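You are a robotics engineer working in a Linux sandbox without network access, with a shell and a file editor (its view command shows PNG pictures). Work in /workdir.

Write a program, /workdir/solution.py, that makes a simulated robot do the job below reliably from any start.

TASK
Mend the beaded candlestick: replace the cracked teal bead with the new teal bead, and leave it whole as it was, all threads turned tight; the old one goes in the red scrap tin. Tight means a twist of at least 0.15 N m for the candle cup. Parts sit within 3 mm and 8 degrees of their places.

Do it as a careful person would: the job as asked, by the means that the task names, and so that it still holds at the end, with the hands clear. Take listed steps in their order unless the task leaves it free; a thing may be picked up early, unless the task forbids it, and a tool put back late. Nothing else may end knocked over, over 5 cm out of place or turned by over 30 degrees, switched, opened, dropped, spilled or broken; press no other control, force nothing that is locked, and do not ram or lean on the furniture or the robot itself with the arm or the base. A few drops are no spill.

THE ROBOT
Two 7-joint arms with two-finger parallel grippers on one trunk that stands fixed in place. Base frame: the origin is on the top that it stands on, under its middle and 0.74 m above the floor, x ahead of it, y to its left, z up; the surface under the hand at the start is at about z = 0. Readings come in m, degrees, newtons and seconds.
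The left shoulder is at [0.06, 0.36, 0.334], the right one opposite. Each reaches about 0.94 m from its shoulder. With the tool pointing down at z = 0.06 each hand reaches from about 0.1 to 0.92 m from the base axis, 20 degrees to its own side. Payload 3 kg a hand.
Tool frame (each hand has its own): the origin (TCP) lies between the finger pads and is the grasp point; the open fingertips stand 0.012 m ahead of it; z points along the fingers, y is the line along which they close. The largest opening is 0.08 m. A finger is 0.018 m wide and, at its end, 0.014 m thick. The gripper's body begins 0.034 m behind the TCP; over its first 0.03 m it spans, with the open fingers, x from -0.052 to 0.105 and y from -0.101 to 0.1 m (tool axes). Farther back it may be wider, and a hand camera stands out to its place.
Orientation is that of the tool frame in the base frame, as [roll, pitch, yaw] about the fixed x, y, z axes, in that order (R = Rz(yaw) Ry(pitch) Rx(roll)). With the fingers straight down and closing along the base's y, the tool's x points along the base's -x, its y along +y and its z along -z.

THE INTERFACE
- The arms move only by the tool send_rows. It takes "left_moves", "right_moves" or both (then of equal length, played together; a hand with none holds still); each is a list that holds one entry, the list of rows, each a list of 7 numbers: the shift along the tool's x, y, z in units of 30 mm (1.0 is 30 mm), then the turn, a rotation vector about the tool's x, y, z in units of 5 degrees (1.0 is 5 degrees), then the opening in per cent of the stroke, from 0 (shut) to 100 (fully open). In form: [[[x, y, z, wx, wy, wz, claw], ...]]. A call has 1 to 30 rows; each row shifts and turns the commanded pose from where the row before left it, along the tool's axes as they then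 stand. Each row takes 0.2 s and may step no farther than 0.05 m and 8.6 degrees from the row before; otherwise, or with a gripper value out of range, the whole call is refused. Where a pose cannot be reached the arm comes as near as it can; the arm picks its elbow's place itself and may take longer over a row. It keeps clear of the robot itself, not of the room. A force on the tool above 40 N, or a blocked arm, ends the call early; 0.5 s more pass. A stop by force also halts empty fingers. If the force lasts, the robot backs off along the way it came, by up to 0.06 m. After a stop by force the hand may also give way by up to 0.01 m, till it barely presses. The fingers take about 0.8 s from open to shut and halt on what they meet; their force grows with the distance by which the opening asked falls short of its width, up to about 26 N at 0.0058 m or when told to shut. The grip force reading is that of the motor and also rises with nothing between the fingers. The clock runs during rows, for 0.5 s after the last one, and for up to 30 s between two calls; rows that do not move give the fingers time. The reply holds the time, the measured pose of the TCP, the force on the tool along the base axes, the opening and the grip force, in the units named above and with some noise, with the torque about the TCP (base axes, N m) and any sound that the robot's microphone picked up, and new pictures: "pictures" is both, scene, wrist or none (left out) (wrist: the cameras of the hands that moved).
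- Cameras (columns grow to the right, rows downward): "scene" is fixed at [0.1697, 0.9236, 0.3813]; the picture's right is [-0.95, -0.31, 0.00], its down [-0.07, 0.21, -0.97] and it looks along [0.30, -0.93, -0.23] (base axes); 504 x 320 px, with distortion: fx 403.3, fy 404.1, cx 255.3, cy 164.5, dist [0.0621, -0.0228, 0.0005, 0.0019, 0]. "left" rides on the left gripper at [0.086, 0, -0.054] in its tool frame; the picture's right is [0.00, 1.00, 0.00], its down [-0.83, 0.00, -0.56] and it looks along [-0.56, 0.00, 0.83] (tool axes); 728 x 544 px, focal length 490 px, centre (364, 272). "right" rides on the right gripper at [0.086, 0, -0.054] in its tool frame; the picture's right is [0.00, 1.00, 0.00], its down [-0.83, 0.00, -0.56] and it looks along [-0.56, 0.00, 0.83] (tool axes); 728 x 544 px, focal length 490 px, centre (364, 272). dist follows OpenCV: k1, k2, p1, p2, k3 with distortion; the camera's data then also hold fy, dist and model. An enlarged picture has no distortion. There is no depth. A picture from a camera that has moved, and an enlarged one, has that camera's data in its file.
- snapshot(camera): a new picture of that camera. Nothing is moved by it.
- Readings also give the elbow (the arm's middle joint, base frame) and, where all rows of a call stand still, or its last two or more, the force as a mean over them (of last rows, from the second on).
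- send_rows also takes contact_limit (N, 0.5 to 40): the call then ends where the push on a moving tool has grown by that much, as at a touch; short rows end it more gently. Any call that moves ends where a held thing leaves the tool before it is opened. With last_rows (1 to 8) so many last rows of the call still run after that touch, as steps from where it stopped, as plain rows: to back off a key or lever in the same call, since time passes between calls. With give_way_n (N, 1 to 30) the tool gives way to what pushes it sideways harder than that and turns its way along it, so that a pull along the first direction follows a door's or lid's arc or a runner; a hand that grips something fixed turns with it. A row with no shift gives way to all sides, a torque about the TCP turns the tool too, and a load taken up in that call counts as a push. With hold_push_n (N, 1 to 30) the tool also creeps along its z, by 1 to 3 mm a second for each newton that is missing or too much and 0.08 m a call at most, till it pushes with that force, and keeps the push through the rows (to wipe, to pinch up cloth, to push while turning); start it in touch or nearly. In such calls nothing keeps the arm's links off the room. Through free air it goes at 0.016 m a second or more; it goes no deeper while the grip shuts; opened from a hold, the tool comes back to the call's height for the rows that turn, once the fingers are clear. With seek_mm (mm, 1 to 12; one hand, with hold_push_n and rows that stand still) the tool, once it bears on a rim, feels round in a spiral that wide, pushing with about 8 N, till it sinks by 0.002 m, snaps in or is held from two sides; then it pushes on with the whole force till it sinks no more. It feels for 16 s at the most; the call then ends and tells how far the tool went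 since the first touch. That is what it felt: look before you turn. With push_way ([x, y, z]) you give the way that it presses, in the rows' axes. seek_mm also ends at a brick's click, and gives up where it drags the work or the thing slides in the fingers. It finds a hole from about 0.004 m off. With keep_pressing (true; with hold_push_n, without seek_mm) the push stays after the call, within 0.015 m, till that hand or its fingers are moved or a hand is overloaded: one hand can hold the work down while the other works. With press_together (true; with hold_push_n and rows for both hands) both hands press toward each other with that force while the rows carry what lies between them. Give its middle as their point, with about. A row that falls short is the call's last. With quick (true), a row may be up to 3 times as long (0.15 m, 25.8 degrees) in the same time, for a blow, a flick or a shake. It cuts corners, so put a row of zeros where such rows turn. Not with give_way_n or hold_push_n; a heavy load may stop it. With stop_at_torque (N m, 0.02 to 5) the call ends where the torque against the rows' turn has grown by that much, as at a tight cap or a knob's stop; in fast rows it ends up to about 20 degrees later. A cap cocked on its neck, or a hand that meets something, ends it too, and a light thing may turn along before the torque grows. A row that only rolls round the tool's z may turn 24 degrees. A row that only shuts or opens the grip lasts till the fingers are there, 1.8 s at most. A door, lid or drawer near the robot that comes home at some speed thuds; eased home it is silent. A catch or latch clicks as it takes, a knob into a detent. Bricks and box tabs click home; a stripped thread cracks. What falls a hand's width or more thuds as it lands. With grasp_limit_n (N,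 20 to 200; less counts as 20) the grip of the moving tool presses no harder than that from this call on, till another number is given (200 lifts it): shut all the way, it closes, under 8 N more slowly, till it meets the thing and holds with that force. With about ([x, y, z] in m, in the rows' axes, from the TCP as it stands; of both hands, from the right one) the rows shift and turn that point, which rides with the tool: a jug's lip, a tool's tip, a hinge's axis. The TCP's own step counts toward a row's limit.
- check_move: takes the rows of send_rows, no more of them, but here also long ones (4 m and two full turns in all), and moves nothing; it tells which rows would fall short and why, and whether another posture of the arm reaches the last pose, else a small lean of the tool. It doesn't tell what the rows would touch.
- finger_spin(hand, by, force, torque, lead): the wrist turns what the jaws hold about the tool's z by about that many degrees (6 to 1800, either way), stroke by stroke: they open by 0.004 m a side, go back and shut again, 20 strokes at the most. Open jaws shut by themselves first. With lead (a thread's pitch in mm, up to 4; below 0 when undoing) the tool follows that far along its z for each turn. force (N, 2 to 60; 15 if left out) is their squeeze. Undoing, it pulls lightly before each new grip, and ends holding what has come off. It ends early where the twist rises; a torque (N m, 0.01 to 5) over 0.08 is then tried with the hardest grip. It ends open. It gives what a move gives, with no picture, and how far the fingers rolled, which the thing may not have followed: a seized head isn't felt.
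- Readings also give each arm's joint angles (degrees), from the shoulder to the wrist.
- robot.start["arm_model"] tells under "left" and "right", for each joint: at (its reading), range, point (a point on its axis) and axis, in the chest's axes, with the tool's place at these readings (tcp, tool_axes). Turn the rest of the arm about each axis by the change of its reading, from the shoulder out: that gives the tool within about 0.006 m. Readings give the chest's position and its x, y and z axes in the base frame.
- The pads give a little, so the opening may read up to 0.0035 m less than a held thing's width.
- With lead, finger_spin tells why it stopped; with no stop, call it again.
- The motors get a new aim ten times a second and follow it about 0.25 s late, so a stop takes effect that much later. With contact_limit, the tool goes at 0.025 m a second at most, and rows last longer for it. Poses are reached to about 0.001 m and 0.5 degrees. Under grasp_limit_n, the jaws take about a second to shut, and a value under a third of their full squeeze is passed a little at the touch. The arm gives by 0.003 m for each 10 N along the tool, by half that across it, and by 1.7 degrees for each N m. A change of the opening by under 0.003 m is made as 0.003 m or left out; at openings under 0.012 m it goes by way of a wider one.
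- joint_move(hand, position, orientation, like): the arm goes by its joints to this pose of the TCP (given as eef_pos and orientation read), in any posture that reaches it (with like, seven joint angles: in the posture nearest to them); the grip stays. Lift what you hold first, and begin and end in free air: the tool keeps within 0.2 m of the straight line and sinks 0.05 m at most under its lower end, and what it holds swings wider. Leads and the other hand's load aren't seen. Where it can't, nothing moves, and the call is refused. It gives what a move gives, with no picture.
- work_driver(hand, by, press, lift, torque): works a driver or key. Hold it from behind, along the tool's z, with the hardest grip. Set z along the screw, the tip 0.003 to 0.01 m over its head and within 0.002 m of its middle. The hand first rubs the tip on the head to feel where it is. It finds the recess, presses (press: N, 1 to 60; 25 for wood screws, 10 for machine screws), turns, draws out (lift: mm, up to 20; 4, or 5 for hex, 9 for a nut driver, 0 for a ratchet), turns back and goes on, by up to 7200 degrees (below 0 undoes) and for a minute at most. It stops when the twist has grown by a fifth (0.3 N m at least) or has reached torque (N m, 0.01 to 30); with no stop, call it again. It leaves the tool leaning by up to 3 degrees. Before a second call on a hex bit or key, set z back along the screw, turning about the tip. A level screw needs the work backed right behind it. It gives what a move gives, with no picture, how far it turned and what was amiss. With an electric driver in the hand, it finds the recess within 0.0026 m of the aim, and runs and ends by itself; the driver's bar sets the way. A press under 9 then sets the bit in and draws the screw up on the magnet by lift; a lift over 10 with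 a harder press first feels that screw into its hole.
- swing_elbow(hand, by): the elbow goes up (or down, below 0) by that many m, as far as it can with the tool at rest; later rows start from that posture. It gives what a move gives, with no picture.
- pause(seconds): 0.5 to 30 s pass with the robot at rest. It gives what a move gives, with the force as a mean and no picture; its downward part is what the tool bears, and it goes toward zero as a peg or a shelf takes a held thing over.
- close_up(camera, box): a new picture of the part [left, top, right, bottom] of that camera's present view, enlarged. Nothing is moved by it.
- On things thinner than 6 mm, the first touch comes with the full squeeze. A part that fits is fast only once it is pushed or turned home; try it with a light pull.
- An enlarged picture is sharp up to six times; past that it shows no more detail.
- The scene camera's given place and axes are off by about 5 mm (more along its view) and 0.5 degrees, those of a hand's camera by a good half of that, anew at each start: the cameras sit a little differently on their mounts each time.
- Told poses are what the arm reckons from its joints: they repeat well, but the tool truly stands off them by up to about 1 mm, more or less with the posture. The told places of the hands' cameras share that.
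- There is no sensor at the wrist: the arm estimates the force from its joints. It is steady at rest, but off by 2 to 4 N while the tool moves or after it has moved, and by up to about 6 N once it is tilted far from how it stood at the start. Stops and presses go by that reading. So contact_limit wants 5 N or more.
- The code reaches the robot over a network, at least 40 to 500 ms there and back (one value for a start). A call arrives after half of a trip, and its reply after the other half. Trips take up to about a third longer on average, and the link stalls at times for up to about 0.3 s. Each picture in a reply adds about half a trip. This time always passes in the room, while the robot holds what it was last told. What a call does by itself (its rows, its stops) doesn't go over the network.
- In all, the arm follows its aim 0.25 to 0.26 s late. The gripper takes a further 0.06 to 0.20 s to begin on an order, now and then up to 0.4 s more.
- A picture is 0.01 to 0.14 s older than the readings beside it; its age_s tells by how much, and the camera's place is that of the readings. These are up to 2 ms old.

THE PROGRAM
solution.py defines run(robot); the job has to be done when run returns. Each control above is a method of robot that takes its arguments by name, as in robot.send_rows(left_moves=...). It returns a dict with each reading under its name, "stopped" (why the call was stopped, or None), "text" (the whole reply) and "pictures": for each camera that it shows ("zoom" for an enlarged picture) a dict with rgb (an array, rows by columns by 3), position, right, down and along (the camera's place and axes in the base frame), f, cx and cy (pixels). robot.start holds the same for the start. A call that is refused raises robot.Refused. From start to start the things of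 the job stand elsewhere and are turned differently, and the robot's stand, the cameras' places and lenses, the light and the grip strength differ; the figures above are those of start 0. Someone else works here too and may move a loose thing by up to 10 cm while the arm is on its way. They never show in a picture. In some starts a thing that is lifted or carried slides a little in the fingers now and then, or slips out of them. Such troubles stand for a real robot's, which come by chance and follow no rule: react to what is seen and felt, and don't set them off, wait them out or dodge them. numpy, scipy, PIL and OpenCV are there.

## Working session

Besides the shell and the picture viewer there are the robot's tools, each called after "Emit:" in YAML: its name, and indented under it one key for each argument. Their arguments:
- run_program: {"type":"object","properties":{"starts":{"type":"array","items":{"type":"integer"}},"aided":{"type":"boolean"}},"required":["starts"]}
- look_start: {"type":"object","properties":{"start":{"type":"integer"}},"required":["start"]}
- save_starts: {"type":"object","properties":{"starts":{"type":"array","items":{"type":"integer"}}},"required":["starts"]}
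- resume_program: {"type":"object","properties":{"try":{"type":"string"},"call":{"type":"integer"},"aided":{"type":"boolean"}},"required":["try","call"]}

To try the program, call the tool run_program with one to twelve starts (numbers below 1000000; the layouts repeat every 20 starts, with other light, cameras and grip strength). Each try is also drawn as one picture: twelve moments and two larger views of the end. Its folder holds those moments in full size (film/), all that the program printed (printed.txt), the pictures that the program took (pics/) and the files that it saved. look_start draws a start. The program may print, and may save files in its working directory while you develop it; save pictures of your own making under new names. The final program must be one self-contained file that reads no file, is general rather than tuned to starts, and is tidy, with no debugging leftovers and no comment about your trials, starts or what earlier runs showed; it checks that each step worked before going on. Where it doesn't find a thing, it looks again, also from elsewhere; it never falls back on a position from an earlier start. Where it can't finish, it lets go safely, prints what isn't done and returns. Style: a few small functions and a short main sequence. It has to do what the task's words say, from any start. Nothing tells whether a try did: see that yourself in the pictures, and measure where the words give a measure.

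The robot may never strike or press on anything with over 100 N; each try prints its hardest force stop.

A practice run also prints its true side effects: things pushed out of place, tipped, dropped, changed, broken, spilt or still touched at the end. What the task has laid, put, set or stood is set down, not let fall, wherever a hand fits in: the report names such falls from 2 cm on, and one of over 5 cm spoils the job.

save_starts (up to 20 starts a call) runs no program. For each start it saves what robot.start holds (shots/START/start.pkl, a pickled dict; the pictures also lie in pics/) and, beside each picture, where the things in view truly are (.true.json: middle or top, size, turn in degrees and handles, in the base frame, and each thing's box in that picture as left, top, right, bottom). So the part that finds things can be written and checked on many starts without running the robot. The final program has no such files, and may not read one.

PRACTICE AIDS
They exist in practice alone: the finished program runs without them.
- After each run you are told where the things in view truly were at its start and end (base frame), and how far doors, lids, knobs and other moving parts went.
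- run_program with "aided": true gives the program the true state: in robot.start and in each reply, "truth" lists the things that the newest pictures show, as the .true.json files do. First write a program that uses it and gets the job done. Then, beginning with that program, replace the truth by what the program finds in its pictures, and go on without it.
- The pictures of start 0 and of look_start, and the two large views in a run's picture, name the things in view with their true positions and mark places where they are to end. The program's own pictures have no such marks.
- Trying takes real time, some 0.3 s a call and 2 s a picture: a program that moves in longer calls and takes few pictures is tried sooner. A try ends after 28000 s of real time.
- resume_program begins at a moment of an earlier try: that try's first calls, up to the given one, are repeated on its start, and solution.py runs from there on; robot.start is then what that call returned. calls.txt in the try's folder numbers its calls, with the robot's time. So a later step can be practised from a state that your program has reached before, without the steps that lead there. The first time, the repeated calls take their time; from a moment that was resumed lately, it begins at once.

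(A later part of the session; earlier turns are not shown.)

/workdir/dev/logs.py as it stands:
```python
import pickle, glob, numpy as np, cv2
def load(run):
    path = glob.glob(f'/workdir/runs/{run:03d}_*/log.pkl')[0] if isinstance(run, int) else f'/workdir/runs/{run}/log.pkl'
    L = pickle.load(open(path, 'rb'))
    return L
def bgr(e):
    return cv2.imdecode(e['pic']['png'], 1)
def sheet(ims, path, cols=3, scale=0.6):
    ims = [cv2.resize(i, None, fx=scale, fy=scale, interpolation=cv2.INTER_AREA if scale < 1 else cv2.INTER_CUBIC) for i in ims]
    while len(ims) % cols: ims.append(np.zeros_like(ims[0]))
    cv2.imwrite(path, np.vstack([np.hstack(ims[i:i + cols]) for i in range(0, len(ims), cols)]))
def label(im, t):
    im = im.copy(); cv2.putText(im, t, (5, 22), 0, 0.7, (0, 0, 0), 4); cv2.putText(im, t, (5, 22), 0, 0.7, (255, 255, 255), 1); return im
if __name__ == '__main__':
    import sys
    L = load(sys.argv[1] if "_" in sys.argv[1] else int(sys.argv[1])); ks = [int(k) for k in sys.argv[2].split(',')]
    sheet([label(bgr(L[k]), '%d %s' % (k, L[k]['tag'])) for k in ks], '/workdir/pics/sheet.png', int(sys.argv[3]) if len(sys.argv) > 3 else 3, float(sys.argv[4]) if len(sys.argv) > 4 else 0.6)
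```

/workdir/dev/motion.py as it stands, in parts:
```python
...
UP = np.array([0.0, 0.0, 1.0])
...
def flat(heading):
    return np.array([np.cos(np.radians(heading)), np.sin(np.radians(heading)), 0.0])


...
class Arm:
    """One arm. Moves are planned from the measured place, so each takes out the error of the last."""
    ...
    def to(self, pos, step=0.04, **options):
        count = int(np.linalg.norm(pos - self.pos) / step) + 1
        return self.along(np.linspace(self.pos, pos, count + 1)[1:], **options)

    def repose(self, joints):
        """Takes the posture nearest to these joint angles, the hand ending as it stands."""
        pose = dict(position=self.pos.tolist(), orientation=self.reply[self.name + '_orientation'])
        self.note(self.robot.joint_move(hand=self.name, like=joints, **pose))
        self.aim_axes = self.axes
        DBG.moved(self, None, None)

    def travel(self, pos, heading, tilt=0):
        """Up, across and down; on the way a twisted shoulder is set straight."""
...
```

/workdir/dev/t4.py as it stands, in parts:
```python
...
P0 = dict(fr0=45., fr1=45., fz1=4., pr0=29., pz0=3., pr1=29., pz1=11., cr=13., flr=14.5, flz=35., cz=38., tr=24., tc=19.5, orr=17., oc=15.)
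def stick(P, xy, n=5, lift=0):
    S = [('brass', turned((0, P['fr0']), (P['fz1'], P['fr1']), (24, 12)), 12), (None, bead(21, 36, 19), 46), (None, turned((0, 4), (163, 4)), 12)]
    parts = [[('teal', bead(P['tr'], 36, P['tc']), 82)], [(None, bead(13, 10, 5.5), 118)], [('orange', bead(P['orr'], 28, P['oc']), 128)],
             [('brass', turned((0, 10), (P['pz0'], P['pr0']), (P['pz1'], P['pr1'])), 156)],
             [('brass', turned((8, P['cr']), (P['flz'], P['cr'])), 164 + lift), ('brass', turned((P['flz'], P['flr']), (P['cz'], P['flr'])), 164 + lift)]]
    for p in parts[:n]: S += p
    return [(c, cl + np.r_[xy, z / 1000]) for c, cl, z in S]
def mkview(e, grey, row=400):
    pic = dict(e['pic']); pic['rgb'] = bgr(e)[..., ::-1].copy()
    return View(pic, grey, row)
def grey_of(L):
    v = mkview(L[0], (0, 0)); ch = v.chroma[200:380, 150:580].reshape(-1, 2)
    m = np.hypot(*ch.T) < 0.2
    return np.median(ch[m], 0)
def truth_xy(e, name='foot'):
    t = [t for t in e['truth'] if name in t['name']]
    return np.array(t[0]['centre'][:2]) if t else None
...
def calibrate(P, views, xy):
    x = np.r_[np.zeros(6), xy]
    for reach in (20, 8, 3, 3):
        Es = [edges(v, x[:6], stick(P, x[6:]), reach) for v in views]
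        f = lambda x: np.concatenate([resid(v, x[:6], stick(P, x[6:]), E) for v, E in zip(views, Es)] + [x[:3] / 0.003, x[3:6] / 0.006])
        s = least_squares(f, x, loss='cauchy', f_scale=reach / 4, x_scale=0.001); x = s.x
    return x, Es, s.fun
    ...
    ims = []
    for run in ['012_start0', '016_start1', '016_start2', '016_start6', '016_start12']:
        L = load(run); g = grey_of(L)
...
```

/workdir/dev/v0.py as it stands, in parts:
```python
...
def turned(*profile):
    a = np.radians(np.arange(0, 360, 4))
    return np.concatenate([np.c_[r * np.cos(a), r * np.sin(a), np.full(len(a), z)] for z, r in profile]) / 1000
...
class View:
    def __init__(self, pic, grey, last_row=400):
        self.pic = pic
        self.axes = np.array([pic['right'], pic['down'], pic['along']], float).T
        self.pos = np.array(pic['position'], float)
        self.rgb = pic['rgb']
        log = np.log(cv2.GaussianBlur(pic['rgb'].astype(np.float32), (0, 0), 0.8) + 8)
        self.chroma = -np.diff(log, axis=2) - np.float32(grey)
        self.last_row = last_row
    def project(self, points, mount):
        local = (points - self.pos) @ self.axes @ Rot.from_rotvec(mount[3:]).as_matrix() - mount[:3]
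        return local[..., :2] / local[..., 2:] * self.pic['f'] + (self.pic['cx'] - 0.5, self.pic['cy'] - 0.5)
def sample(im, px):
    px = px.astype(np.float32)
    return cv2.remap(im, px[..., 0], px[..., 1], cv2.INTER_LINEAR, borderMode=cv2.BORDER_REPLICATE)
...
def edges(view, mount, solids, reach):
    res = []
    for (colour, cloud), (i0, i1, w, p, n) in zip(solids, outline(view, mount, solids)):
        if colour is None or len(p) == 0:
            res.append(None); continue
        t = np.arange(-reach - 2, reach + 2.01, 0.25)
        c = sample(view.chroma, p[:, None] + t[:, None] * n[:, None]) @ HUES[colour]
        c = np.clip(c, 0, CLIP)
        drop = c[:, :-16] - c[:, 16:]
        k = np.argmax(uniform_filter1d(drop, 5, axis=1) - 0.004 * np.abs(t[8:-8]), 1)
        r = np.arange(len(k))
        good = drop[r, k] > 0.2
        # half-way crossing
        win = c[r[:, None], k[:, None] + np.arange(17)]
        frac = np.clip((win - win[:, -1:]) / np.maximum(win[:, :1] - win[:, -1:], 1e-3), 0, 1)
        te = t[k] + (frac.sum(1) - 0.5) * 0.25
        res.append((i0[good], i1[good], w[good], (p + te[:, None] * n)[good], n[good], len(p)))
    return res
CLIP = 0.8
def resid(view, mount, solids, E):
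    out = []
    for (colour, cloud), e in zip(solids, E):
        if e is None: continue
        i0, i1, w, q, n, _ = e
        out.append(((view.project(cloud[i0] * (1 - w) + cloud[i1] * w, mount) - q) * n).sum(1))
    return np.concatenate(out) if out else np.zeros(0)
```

View /workdir/pics/sheet.png

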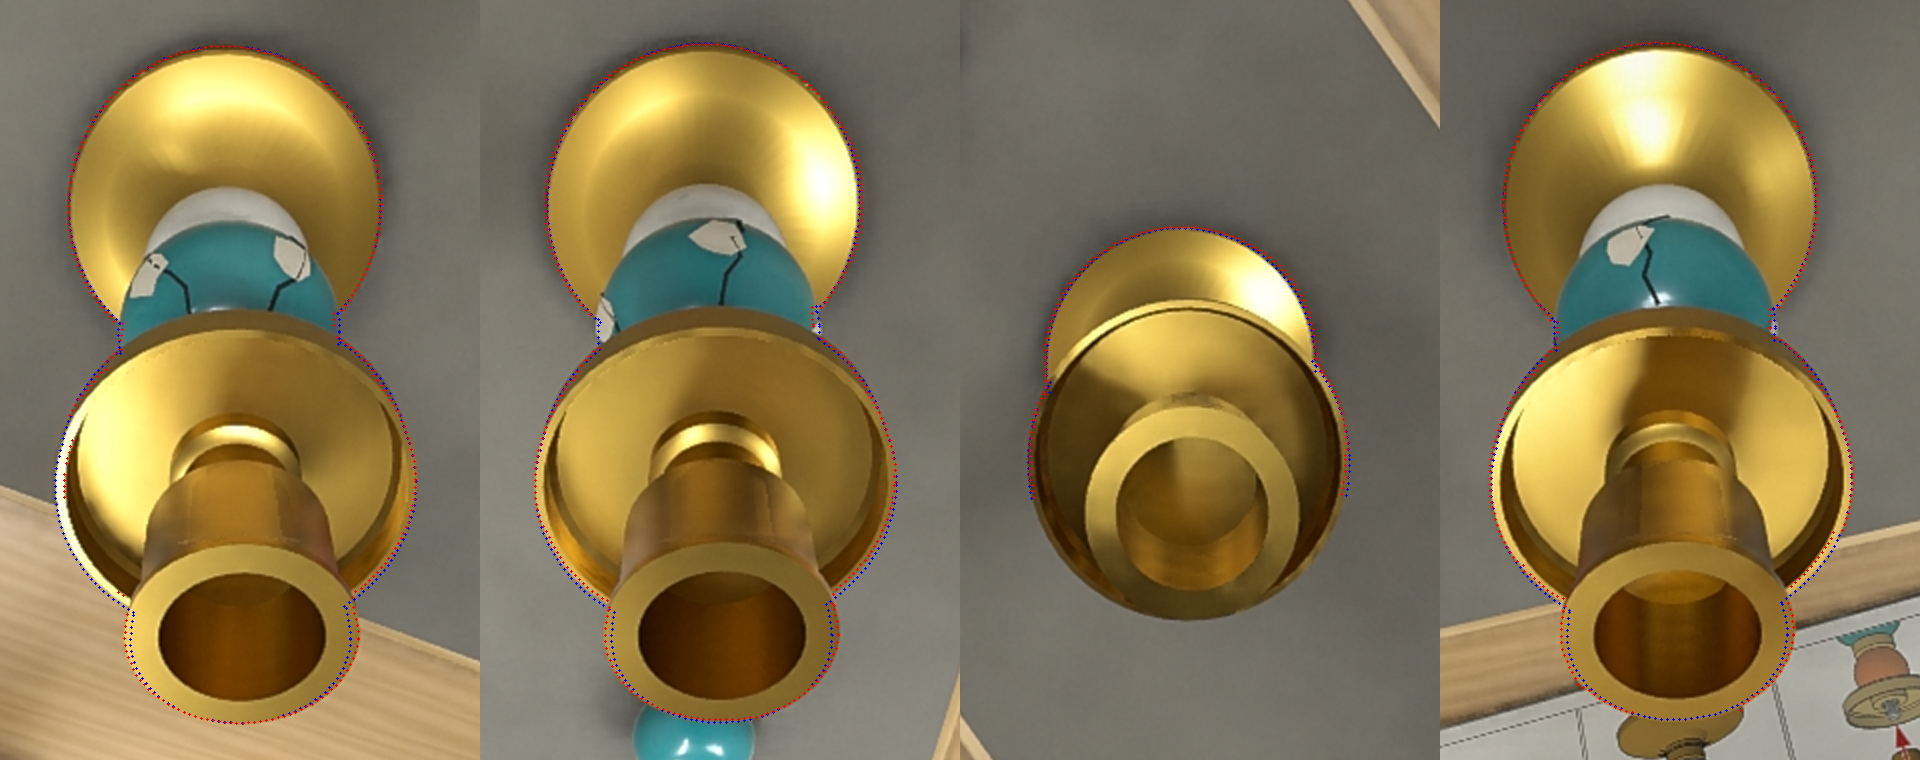

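```bash
cd /workdir/dev; python3 - <<'EOF'
import re
s=open('v0.py').read()
s=s.replace("        self.last_row = last_row\n","        self.last_row = last_row\n        self.glare = np.clip((cv2.GaussianBlur(pic['rgb'][..., 0].astype(np.float32), (0, 0), 0.6) - 215) / 35, 0, 1)\n")
s=s.replace("        c = np.clip(c, 0, CLIP)\n","        if colour == 'brass': c = np.maximum(c, CLIP * sample(view.glare, p[:, None] + t[:, None] * n[:, None]))\n        c = np.clip(c, 0, CLIP)\n")
open('v0.py','w').write(s)
EOF
cat > t5.py <<'EOF'
from t4 import *
import pickle
NS = {'before drip pan': 4, 'before large orange bead': 3, 'before brass spacer': 2, 'before cracked teal bead': 1, 'thread new teal bead': 0, 'thread brass spacer': 1, 'thread large orange bead': 2, 'thread drip pan': 3, 'thread candle cup': 4}
data = []
for run in ['012_start0', '016_start1', '016_start2', '016_start6', '016_start12']:
    L = load(run); g = grey_of(L)
    ks = [k for k, e in enumerate(L) if e['tag'].startswith(('calib', 'unscrew'))]
    views = [mkview(L[k], g) for k in ks]
    x, Es, r = calibrate(P0, views, truth_xy(L[ks[0]]))
    extra = [(mkview(e, g, 330), NS[e['tag']], truth_xy(e)) for e in L if NS.get(e['tag']) in (1, 3) and truth_xy(e) is not None]
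    data.append([views, x, extra])
keys = ['fr0', 'fr1', 'fz1', 'pr0', 'pr1', 'pz1', 'flr', 'cz', 'tr', 'tc', 'orr', 'oc']
P = dict(P0)
for it in range(3):
    X = np.r_[[P[k] for k in keys], np.concatenate([np.r_[d[1] * 1000, np.concatenate([e[2] for e in d[2]] + [[]]) * 1000] for d in data])] if it == 0 else X
    def unpack(X):
        Q = dict(P0, **dict(zip(keys, X))); Q['flz'] = Q['cz'] - 3; i = len(keys); out = []; pri = []
        for d in data:
            m = X[i:i + 6] / 1000; xy = X[i + 6:i + 8] / 1000; i += 8
            pri += [m[:3] / 0.003, m[3:] / 0.006]
            S = stick(Q, xy)
            out += [(v, m, S) for v in d[0]]
            for v, n, _ in d[2]:
                out.append((v, m, stick(Q, X[i:i + 2] / 1000, n))); i += 2
        return out, pri
    Es = [edges(v, m, S, 6 if it == 0 else 3) for v, m, S in unpack(X)[0]]
    def f(X):
        o, pri = unpack(X)
        return np.concatenate([resid(v, m, S, E) for (v, m, S), E in zip(o, Es)] + pri + [(X[:len(keys)] - [P0[k] for k in keys]) / 1.0])
    s = least_squares(f, X, loss='cauchy', f_scale=0.7, max_nfev=6, diff_step=None); X = s.x
    print({k: round(v, 2) for k, v in zip(keys, X)}, np.median(np.abs(s.fun)))
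i = len(keys)
for d in data:
    print(X[i:i + 3].round(2), np.degrees(X[i + 3:i + 6] / 1000).round(2), X[i + 6:i + 8].round(1), end=' | '); i += 8
    for e in d[2]: print((X[i:i + 2] - e[2] * 1000).round(1), end=' '); i += 2
    print()
EOF
time python3 t5.py
```

```text
{'fr0': np.float64(45.05), 'fr1': np.float64(45.23), 'fz1': np.float64(4.49), 'pr0': np.float64(28.92), 'pr1': np.float64(29.22), 'pz1': np.float64(9.61), 'flr': np.float64(14.69), 'cz': np.float64(38.11), 'tr': np.float64(23.09), 'tc': np.float64(19.65), 'orr': np.float64(16.69), 'oc': np.float64(15.2)} 0.393091107010421
{'fr0': np.float64(44.92), 'fr1': np.float64(45.24), 'fz1': np.float64(4.63), 'pr0': np.float64(28.85), 'pr1': np.float64(29.19), 'pz1': np.float64(9.86), 'flr': np.float64(15.56), 'cz': np.float64(37.47), 'tr': np.float64(23.06), 'tc': np.float64(19.48), 'orr': np.float64(16.74), 'oc': np.float64(15.58)} 0.33892360127757004
{'fr0': np.float64(45.84), 'fr1': np.float64(45.93), 'fz1': np.float64(1.81), 'pr0': np.float64(28.61), 'pr1': np.float64(29.15), 'pz1': np.float64(11.17), 'flr': np.float64(15.41), 'cz': np.float64(39.24), 'tr': np.float64(23.3), 'tc': np.float64(18.82), 'orr': np.float64(16.76), 'oc': np.float64(20.43)} 0.2837221657528486
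[ 0.78 -2.21 -1.73] [ 0.86  0.07 -0.24] [335.8 145.3] | [ 0.1 -0.9] [ 0.6 -0.9] [ 0.1 -1.3] [ 1.  -3.6] 
[-4.33  3.84 -2.07] [ 0.67  0.01 -0.02] [323.5 -17.3] | [0.6 1.6] [0.6 1.7] [0.6 1.4] [0.4 1.5] 
[-1.43  3.53 -0.41] [ 0.61 -0.04  0.41] [272.1 124. ] | [-0.5  1.3] 
[ 2.14 -0.13 -3.56] [ 0.52 -0.06  0.05] [267.2 225.5] | [ 0.3 -1. ] 
[ 1.75  1.93 -0.34] [ 0.51 -0.13  0.64] [214.2  -9.1] | [-1.1 -0.7] [-1.1 -0.6] /workdir/dev/v0.py:11: RuntimeWarning: invalid value encountered in sqrt
  return turned(*zip(z, radius * np.sqrt(1 - ((z - height / 2) / c) ** 2)))

real	0m58.188s
user	1m0.671s
sys	0m0.467s
```

```bash
cd /workdir/dev; sed -i "s/^keys = .*/keys = ['fr0', 'fr1', 'fz1', 'pr0', 'pr1', 'flr', 'tr', 'orr']/; s/^P = dict(P0)/P0.update(flr=15.4, pr0=28.7, tr=23.3)/; s/{k: round(v, 2)/{k: round(float(v), 2)/" t5.py; time python3 t5.py; ls ../pics | head -50; ls ../runs/00[3-9]*/pics | head -80
```

```text
m.png
scenes0.png
scenes1.png
sheet.png
sheetA.png
wr.png
z.png
../runs/003_start0/pics:
000_left.json
000_left.png
000_right.json
000_right.png
000_scene.json
000_scene.png
006_right.json
006_right.png
008_right.json
008_right.png
010_right.json
010_right.png
014_right.json
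014_right.png
015_scene.json
015_scene.png
016_zoom.json
016_zoom.png

../runs/004_start0/pics:
000_left.json
000_left.png
000_right.json
000_right.png
000_scene.json
000_scene.png
014_scene.json
014_scene.png
018_scene.json
018_scene.png
019_right.json
019_right.png
019_scene.json
019_scene.png

../runs/005_start0/pics:
022_right.json
022_right.png
022_scene.json
022_scene.png
025_scene.json
025_scene.png
028_scene.json
028_scene.png
031_scene.json
031_scene.png
034_scene.json
034_scene.png
037_scene.json
037_scene.png
040_scene.json
040_scene.png
043_scene.json
043_scene.png
044_right.json
044_right.png
044_scene.json
044_scene.png

../runs/006_start0/pics:
023_right.json
023_right.png
023_scene.json
023_scene.pngTraceback (most recent call last):
  File "/workdir/dev/t5.py", line 15, in <module>
    X = np.r_[[P[k] for k in keys], np.concatenate([np.r_[d[1] * 1000, np.concatenate([e[2] for e in d[2]] + [[]]) * 1000] for d in data])] if it == 0 else X
               ^
NameError: name 'P' is not defined. Did you mean: 'UP'?

real	0m16.055s
user	0m17.070s
sys	0m0.355s
```

```bash
cd /workdir/dev; sed -i "s/^P0.update(flr=15.4, pr0=28.7, tr=23.3)/P0.update(flr=15.4, pr0=28.7, tr=23.3); P = dict(P0)/" t5.py; time python3 t5.py; ls ../runs/*/pics/*zoom.png
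```

```text
{'fr0': 44.67, 'fr1': 45.13, 'fz1': 5.38, 'pr0': 28.55, 'pr1': 29.03, 'flr': 15.72, 'tr': 23.14, 'orr': 16.67} 0.46633508045059263
{'fr0': 44.59, 'fr1': 45.11, 'fz1': 5.57, 'pr0': 28.63, 'pr1': 28.95, 'flr': 15.36, 'tr': 23.15, 'orr': 16.77} 0.3279100181098512
{'fr0': 44.67, 'fr1': 45.17, 'fz1': 5.23, 'pr0': 28.6, 'pr1': 28.93, 'flr': 15.4, 'tr': 23.14, 'orr': 16.78} 0.30463406910848634
[ 0.8  -3.66 -0.24] [ 0.47  0.06 -0.23] [335.8 145.3] | [ 0.1 -0.8] [ 0.6 -0.9] [ 0.1 -1.2] [ 0.5 -2.3] 
[-4.41  2.28 -0.64] [ 0.27  0.04 -0.03] [323.5 -17.3] | [0.6 1.7] [0.6 1.7] [0.6 1.4] [0.3 1.5] 
[-1.59  1.96  1.  ] [0.21 0.01 0.35] [272.1 124. ] | [-0.3  1.4] 
[ 2.1  -1.65 -2.06] [ 0.13 -0.05  0.03] [267.1 225.5] | [ 0.3 -1. ] 
[1.47 0.43 1.13] [ 0.13 -0.04  0.5 ] [214.2  -9.1] | [-1.  -0.7] [-1.  -0.6] 
../runs/003_start0/pics/016_zoom.png
real	1m5.452s
user	1m5.977s
sys	0m0.537s
```

```bash
cd /workdir/dev; cat > x4.py <<'EOF'
def run(robot):
    arm = Arm(robot, 'right')
    left = Arm(robot, 'left')
    left.to(np.array([0.30, 0.66, 0.52]))
    left.repose([20, -30, -70, 120, -30, 85, -40])
    t = [t for t in robot.snapshot(camera='scene')['truth'] if 'foot' in t['name']][0]
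    c = np.r_[t['centre'][:2], 0]
    print(c)
    for z, name in ((0.075, 'hi'),):
        arm.travel(c + flat(255) * 0.26 + UP * z, 255, -50)
        r = robot.snapshot(camera='right')
        p = r['pictures']['right']
        A = np.array([p['right'], p['down'], p['along']]).T
        for h in (0.175, 0.125, 0.075, 0.03):
            l = (c + UP * h - p['position']) @ A
            u = l[:2] / l[2] * p['f'] + (364, 272)
            w = 80 if h > 0.05 else 110
            robot.close_up(camera='right', box=[int(u[0] - w), int(u[1] - w * 0.75), int(u[0] + w), int(u[1] + w * 0.75)])
EOF
cat motion.py dbg.py x4.py > ../solution.py
```

```text
(no output)
```

Emit:
run_program:
  starts: [0]
  aided: true

```text
start 0: the program crashed; ended at 10 s after 6 calls; force stops 0; side effects: none; picture: runs/019_start0/film.png
truly, at the start (base frame, m): candlestick foot middle [0.336, 0.146, 0.093], turned -118.0 degrees; brass spacer middle [0.336, 0.146, 0.041], turned -118.0 degrees; large white bead middle [0.336, 0.146, 0.064], turned -118.0 degrees; new teal bead middle [0.32, 0.331, 0.03], turned -97.0 degrees; brass spacer middle [0.336, 0.146, 0.123], turned -118.0 degrees; large orange bead middle [0.336, 0.146, 0.142], turned -118.0 degrees; drip pan middle [0.336, 0.146, 0.161], turned -118.0 degrees; candle cup middle [0.336, 0.146, 0.183], turned -118.0 degrees; cracked teal bead middle [0.336, 0.146, 0.1], turned -118.0 degrees; candlestick leaflet middle [0.618, 0.148, 0.133], turned -91.0 degrees; red scrap tin middle [0.336, -0.054, 0.026], turned -97.0 degrees; repair board middle [0.321, 0.16, 0.012], turned -97.0 degrees
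truly, at the end (base frame, m): candlestick foot middle [0.336, 0.146, 0.093], turned -118.0 degrees; brass spacer middle [0.336, 0.146, 0.041], turned -118.0 degrees; large white bead middle [0.336, 0.146, 0.064], turned -118.0 degrees; new teal bead middle [0.32, 0.331, 0.03], turned -97.0 degrees; brass spacer middle [0.336, 0.146, 0.123], turned -118.0 degrees; large orange bead middle [0.336, 0.146, 0.142], turned -118.0 degrees; drip pan middle [0.336, 0.146, 0.161], turned -118.0 degrees; candle cup middle [0.336, 0.146, 0.183], turned -118.0 degrees; cracked teal bead middle [0.336, 0.146, 0.1], turned -118.0 degrees; red scrap tin middle [0.336, -0.054, 0.026], turned -97.0 degrees; repair board middle [0.321, 0.16, 0.012], turned -97.0 degrees; candlestick leaflet middle [0.618, 0.148, 0.133], turned -91.0 degrees
  t=2 l[300.2 660.3 520.0] h180/-0 F[-0 -2 -0] Tz0.00 op80.1/0 q[-17 -34 -24 120 -13 91 -38]  ~ canfoo 336,146,93 t0 y-118 | lowspa 336,146,41 t0 y-118 | larbeaW 336,146,64 t0 y-118 | newbea 320,331,30 t0 y-97 | braspa 336,146,123 t0 y-118 | larbea 336,146,142 t0 y-118 | dripan 336,146,161 t0 y-118 | cancup 336,146,183 t0 y-118 | crabea 336,146,100 t0 y-118 | redtin 336,-54,26 t0 y-97 | repboa 321,160,12 t0 y-97
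  t=4 l[300.5 660.3 519.9] h180/0 F[0 -2 -0] Tz0.10 op80.1/0 q[26 -55 -44 118 -36 105 -14]  ~ 
[0.336 0.146 0.   ]
  t=10 r[268.4 -105.9 74.3] h255/-50 F[2 -1 2] Tz0.28 op80.1/0 q[59 4 -16 169 143 44 -173]  ~ 
Traceback (most recent call last):
  File "solution.py", line 310, in run
    robot.close_up(camera='right', box=[int(u[0] - w), int(u[1] - w * 0.75), int(u[0] + w), int(u[1] + w * 0.75)])
    ~~~~~~~~~~~~~~^^^^^^^^^^^^^^^^^^^^^^^^^^^^^^^^^^^^^^^^^^^^^^^^^^^^^^^^^^^^^^^^^^^^^^^^^^^^^^^^^^^^^^^^^^^^^^^^
Refused: 571 is not a number from 0 to 544
```

```bash
cd /workdir/dev; python3 - <<'EOF'
s=open('x4.py').read()
s=s.replace("arm.travel(c + flat(255) * 0.26 + UP * z, 255, -50)","arm.travel(c + flat(255) * 0.24 + UP * 0.085, 255, -50)")
s=s.replace("((0.075, 'hi'),)","((0.075, 'hi'),)")
s=s.replace("            w = 80","            print(u); u[1] = np.clip(u[1], 85, 455)\n            w = 80")
open('x4.py','w').write(s)
EOF
cat motion.py dbg.py x4.py > ../solution.py; ls ../runs/019_start0/pics; cat ../runs/019_start0/pics/*_right.json | tail -30
```

```text
000_left.json
000_left.png
000_right.json
000_right.png
000_scene.json
000_scene.png
003_scene.json
003_scene.png
006_right.json
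006_right.png
{"position": [0.4463, -0.0056, 0.3877], "right": [-0.0006, 1.0, -0.002], "down": [0.8266, 0.0016, 0.5628], "along": [0.5628, -0.0013, -0.8266], "f": 489.8, "cx": 364.0, "cy": 272.0, "age_s": 0.043}{"position": [0.2437, -0.2002, 0.043], "right": [-0.966, 0.2586, 0.0007], "down": [0.0271, 0.0986, 0.9948], "along": [0.2571, 0.961, -0.1023], "f": 489.8, "cx": 364.0, "cy": 272.0, "age_s": 0.054}
```

```bash
cd /workdir/dev; sed -i 's/flat(255) \* 0.24 + UP \* 0.085, 255, -50/flat(255) * 0.22 + UP * 0.17, 255, -50/' x4.py; cat motion.py dbg.py x4.py > ../solution.py
```

```text
(no output)
```

Emit:
run_program:
  starts: [0]
  aided: true

```text
start 0: the program ran to its end; ended at 10 s after 9 calls; force stops 0; side effects: none; picture: runs/020_start0/film.png
truly, at the start (base frame, m): candlestick foot middle [0.336, 0.146, 0.093], turned -118.0 degrees; brass spacer middle [0.336, 0.146, 0.041], turned -118.0 degrees; large white bead middle [0.336, 0.146, 0.064], turned -118.0 degrees; new teal bead middle [0.32, 0.331, 0.03], turned -97.0 degrees; brass spacer middle [0.336, 0.146, 0.123], turned -118.0 degrees; large orange bead middle [0.336, 0.146, 0.142], turned -118.0 degrees; drip pan middle [0.336, 0.146, 0.161], turned -118.0 degrees; candle cup middle [0.336, 0.146, 0.183], turned -118.0 degrees; cracked teal bead middle [0.336, 0.146, 0.1], turned -118.0 degrees; candlestick leaflet middle [0.618, 0.148, 0.133], turned -91.0 degrees; red scrap tin middle [0.336, -0.054, 0.026], turned -97.0 degrees; repair board middle [0.321, 0.16, 0.012], turned -97.0 degrees
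truly, at the end (base frame, m): candlestick foot middle [0.336, 0.146, 0.093], turned -118.0 degrees; brass spacer middle [0.336, 0.146, 0.041], turned -118.0 degrees; large white bead middle [0.336, 0.146, 0.064], turned -118.0 degrees; new teal bead middle [0.32, 0.331, 0.03], turned -97.0 degrees; brass spacer middle [0.336, 0.146, 0.123], turned -118.0 degrees; large orange bead middle [0.336, 0.146, 0.142], turned -118.0 degrees; drip pan middle [0.336, 0.146, 0.161], turned -118.0 degrees; candle cup middle [0.336, 0.146, 0.183], turned -118.0 degrees; cracked teal bead middle [0.336, 0.146, 0.1], turned -118.0 degrees; red scrap tin middle [0.336, -0.054, 0.026], turned -97.0 degrees; repair board middle [0.321, 0.16, 0.012], turned -97.0 degrees; candlestick leaflet middle [0.618, 0.148, 0.133], turned -91.0 degrees
  t=2 l[299.8 660.7 519.6] h180/-0 F[-0 -2 -0] Tz-0.01 op80.1/0 q[-17 -34 -24 120 -13 91 -38]  ~ canfoo 336,146,93 t0 y-118 | lowspa 336,146,41 t0 y-118 | larbeaW 336,146,64 t0 y-118 | newbea 320,331,30 t0 y-97 | braspa 336,146,123 t0 y-118 | larbea 336,146,142 t0 y-118 | dripan 336,146,161 t0 y-118 | cancup 336,146,183 t0 y-118 | crabea 336,146,100 t0 y-118 | redtin 336,-54,26 t0 y-97 | repboa 321,160,12 t0 y-97
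  t=4 l[299.9 660.5 519.4] h180/-0 F[0 -2 -0] Tz0.10 op80.1/0 q[27 -56 -44 118 -37 105 -13]  ~ 
[0.336 0.146 0.   ]
  t=9 r[279.3 -67.2 169.6] h255/-50 F[0 -1 3] Tz-0.01 op80.1/0 q[41 -16 12 168 135 28 -151]  ~ 
[365.56172998 378.86700298]
[365.79167793 300.50853368]
[366.01455781 224.55862043]
[366.20937219 158.17248326]
```

```bash
cd /workdir/dev; ls ../runs/020_start0/pics; cat > t6.py <<'EOF'
from t4 import *
import json
ims=[]
P=dict(P0, flr=15.4, pr0=28.7, tr=23.3)
for f in sorted(glob.glob('../runs/020_start0/pics/*zoom.png')):
    j=json.load(open(f[:-3]+'json')); j['rgb']=cv2.imread(f)[...,::-1].copy(); print({k:v for k,v in j.items() if k!='rgb'}, j['rgb'].shape)
    v=View(j,(0,0.059)); m=np.r_[np.array([0.8,-3.66,-0.24])/1000, np.radians([0.47,0.06,-0.23])]
    im=j['rgb'][::-1,::-1,::-1].copy()
    H,W=im.shape[:2]
    c=np.array([0.3358,0.1453,0])
    for z in range(10,206,2):
        for r in (0,):
            p=v.project(c+UP*z/1000,m); p=(W-1-p[0],H-1-p[1])
            cv2.line(im,(int(p[0])-(12 if z%10==0 else 4),int(round(p[1]))),(int(p[0]),int(round(p[1]))),(255,0,255),1)
    for cl,cloud in stick(P,c[:2]):
        px=v.project(cloud,m); h=cv2.convexHull(np.float32(np.c_[W-1-px[:,0],H-1-px[:,1]]))
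        cv2.polylines(im,[np.round(h*16).astype(np.int32)],True,(255,0,0),1,cv2.LINE_AA,4)
    ims.append(im)
ims=[cv2.resize(i,ims[0].shape[1::-1]) for i in ims]
sheet(ims,'../pics/sheet.png',2,1.0)
EOF
python3 t6.py
```

```text
000_left.json
000_left.png
000_right.json
000_right.png
000_scene.json
000_scene.png
003_scene.json
003_scene.png
006_right.json
006_right.png
007_zoom.json
007_zoom.png
008_zoom.json
008_zoom.png
009_zoom.json
009_zoom.png
010_zoom.json
010_zoom.png
{'position': [0.2548, -0.1613, 0.1382], 'right': [-0.9659, 0.2587, -0.0026], 'down': [0.0233, 0.0966, 0.9951], 'along': [0.2577, 0.9611, -0.0994], 'f': 2220.4, 'cx': 359.5, 'cy': -208.5, 'age_s': 0.046} (544, 728, 3)
{'position': [0.2548, -0.1612, 0.1383], 'right': [-0.9659, 0.2587, -0.0023], 'down': [0.0235, 0.0964, 0.9951], 'along': [0.2577, 0.9611, -0.0993], 'f': 2220.4, 'cx': 359.5, 'cy': 145.1, 'age_s': 0.023} (544, 728, 3)
{'position': [0.2548, -0.1611, 0.1384], 'right': [-0.9659, 0.2587, -0.002], 'down': [0.0238, 0.0965, 0.9951], 'along': [0.2577, 0.9611, -0.0994], 'f': 2220.4, 'cx': 354.9, 'cy': 489.6, 'age_s': 0.023} (544, 728, 3)
{'position': [0.2548, -0.1611, 0.1384], 'right': [-0.9659, 0.2587, -0.0019], 'down': [0.0239, 0.0965, 0.9951], 'along': [0.2577, 0.9611, -0.0994], 'f': 1614.8, 'cx': 357.4, 'cy': 649.5, 'age_s': 0.023} (544, 728, 3)
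```

View /workdir/pics/sheet.png

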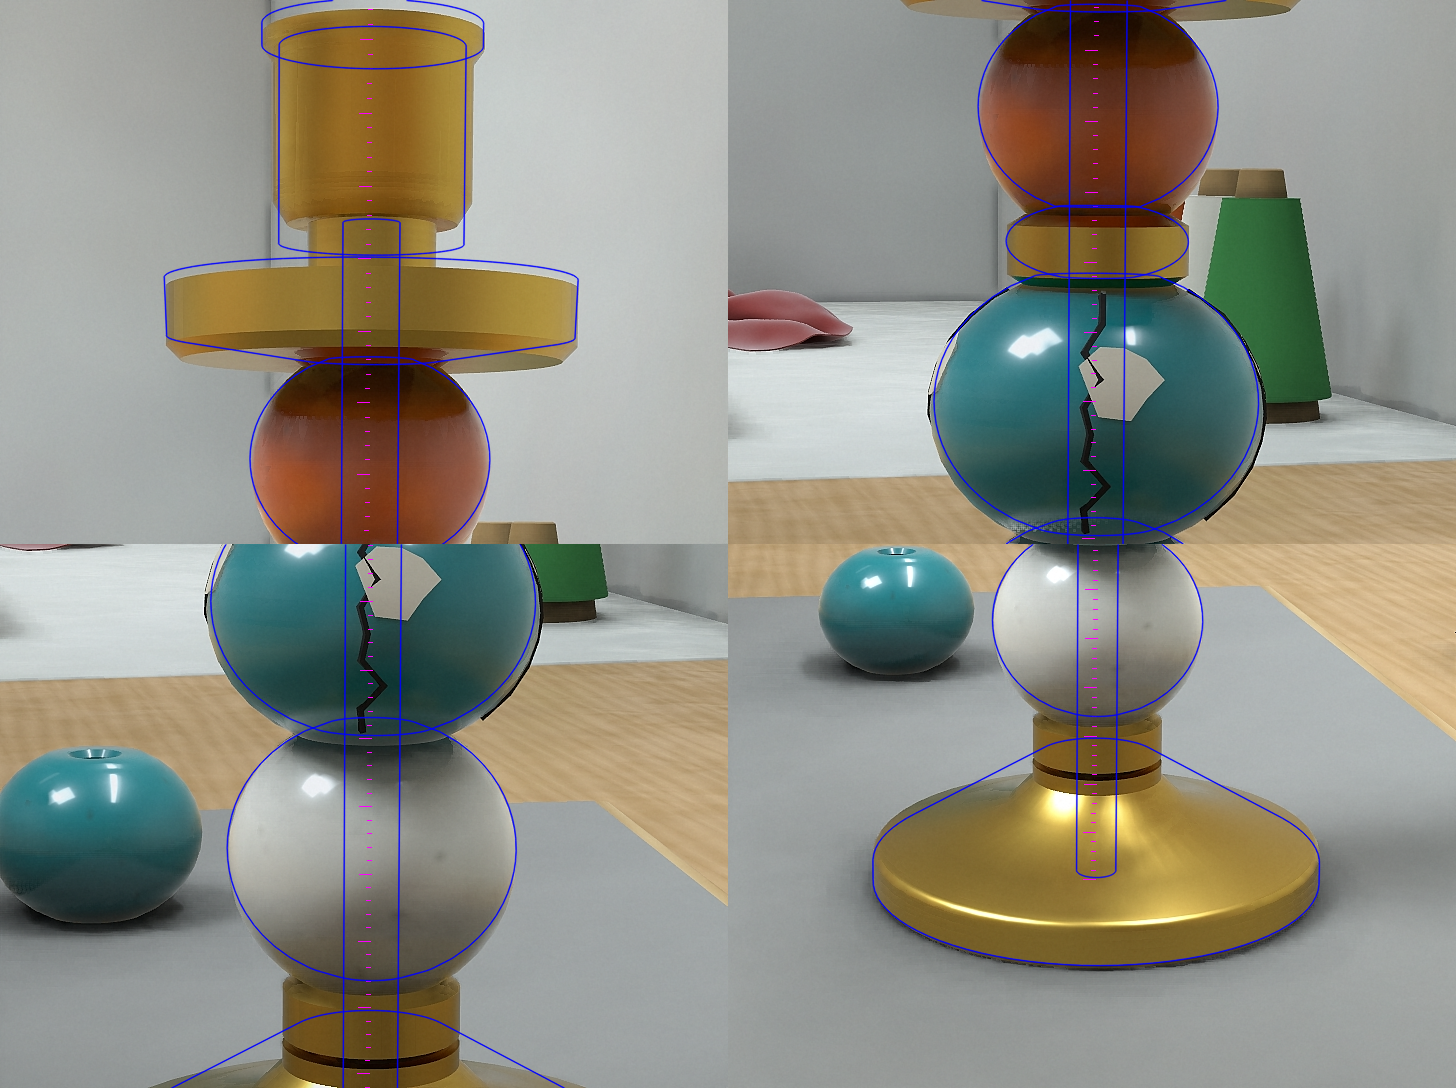

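```bash
cd /workdir/dev; cat > t7.py <<'EOF'
from t4 import *
import json, sys
def sbead(a, h, c, n=2.0):
    z = np.linspace(0, h, 37)
    return turned(*zip(z, a * (1 - np.abs((z - h / 2) / c) ** n) ** (1 / n)))
def stick2(xy):
    S = [('brass', turned((0, 45), (6, 45), (7.5, 44), (24, 13)), 12), (None, turned((0,12),(1,13),(8.5,13),(10,11.5)), 36), (None, sbead(21, 36, 18.7), 46),
         ('teal', sbead(24, 36, 18.7), 82), (None, turned((0,12),(1,13),(8.5,13),(10,11.5)), 118), ('orange', sbead(17, 28, 15), 128),
         ('brass', turned((0, 26), (3, 29), (11, 29)), 156), ('brass', turned((0,9),(10,9)),164), ('brass', turned((9.5,12),(11,14),(35,14)),164), ('brass', turned((33,14),(35,15.5),(38,15.5)),164)]
    return [(c, cl + np.r_[xy, z / 1000]) for c, cl, z in S]
ims=[]
for f in sorted(glob.glob('../runs/020_start0/pics/*zoom.png')):
    j=json.load(open(f[:-3]+'json')); j['rgb']=cv2.imread(f)[...,::-1].copy()
    v=View(j,(0,0.059)); m=np.r_[np.array([0.8,float(sys.argv[1]),-0.24])/1000, np.radians([float(sys.argv[2]),0.06,-0.23])]
    im=j['rgb'][::-1,::-1,::-1].copy()
    H,W=im.shape[:2]
    c=np.array([0.3359,0.1453,0])
    for cl,cloud in stick2(c[:2]):
        px=v.project(cloud,m); h=cv2.convexHull(np.float32(np.c_[W-1-px[:,0],H-1-px[:,1]]))
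        cv2.polylines(im,[np.round(h*16).astype(np.int32)],True,(255,0,0),1,cv2.LINE_AA,4)
    ims.append(im)
sheet(ims,'../pics/sheet.png',2,1.0)
EOF
python3 t7.py -3.66 0.7
```

```text
(no output)
```

View /workdir/pics/sheet.png

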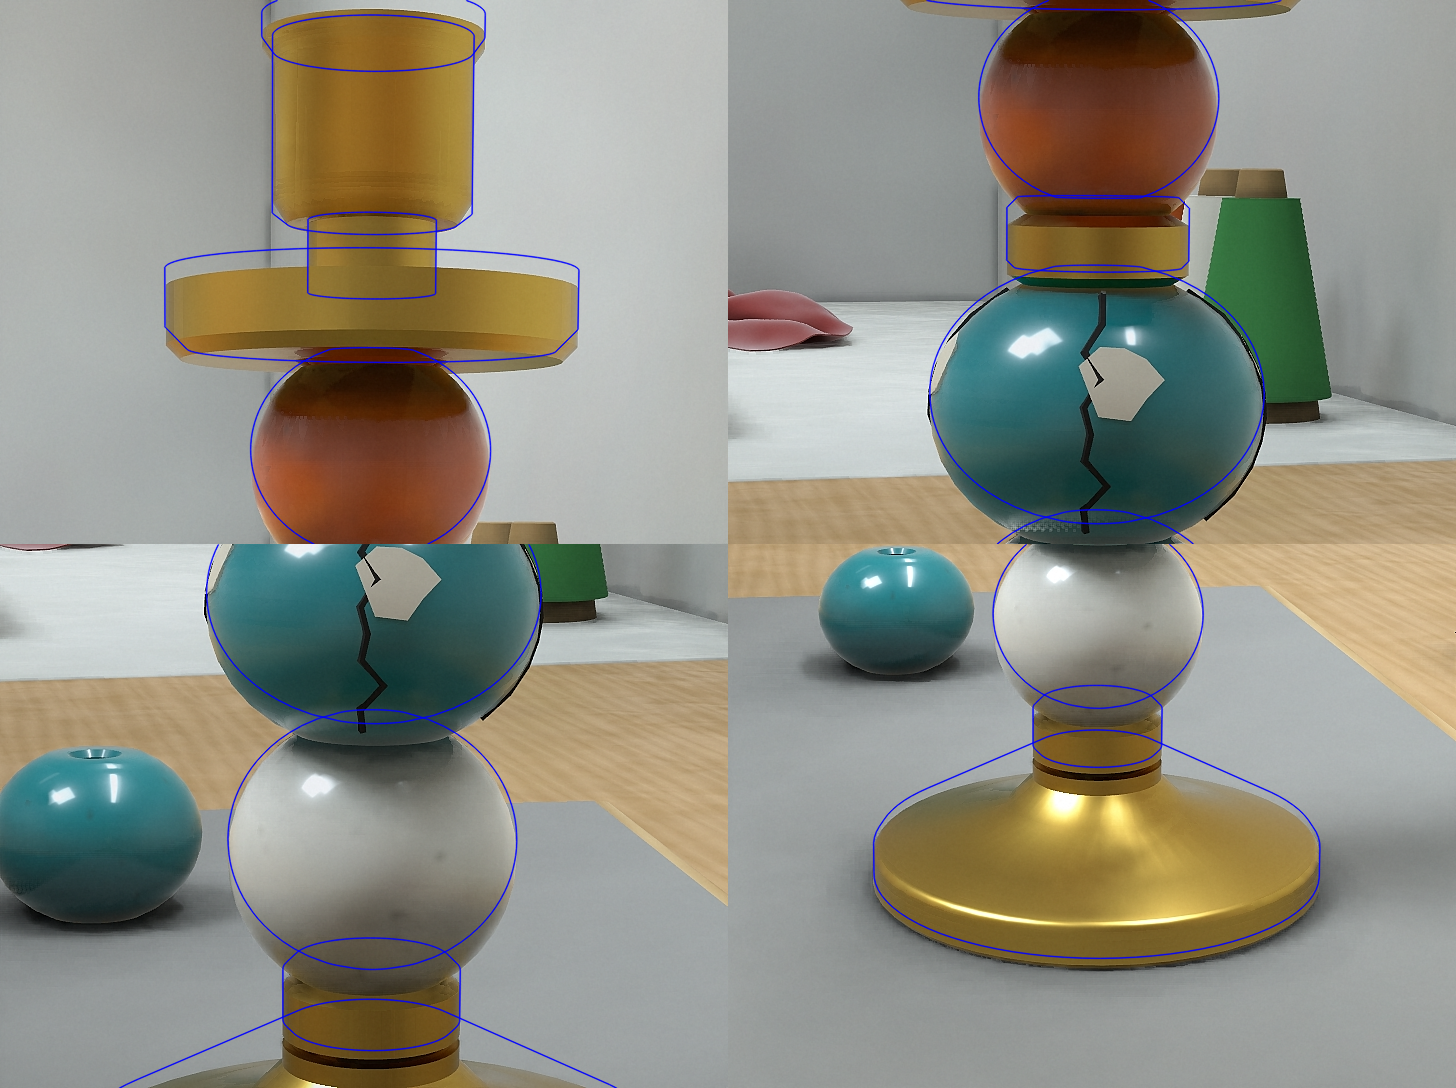

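```bash
cd /workdir/dev; python3 t7.py -3.66 0.22
```

```text
(no output)
```

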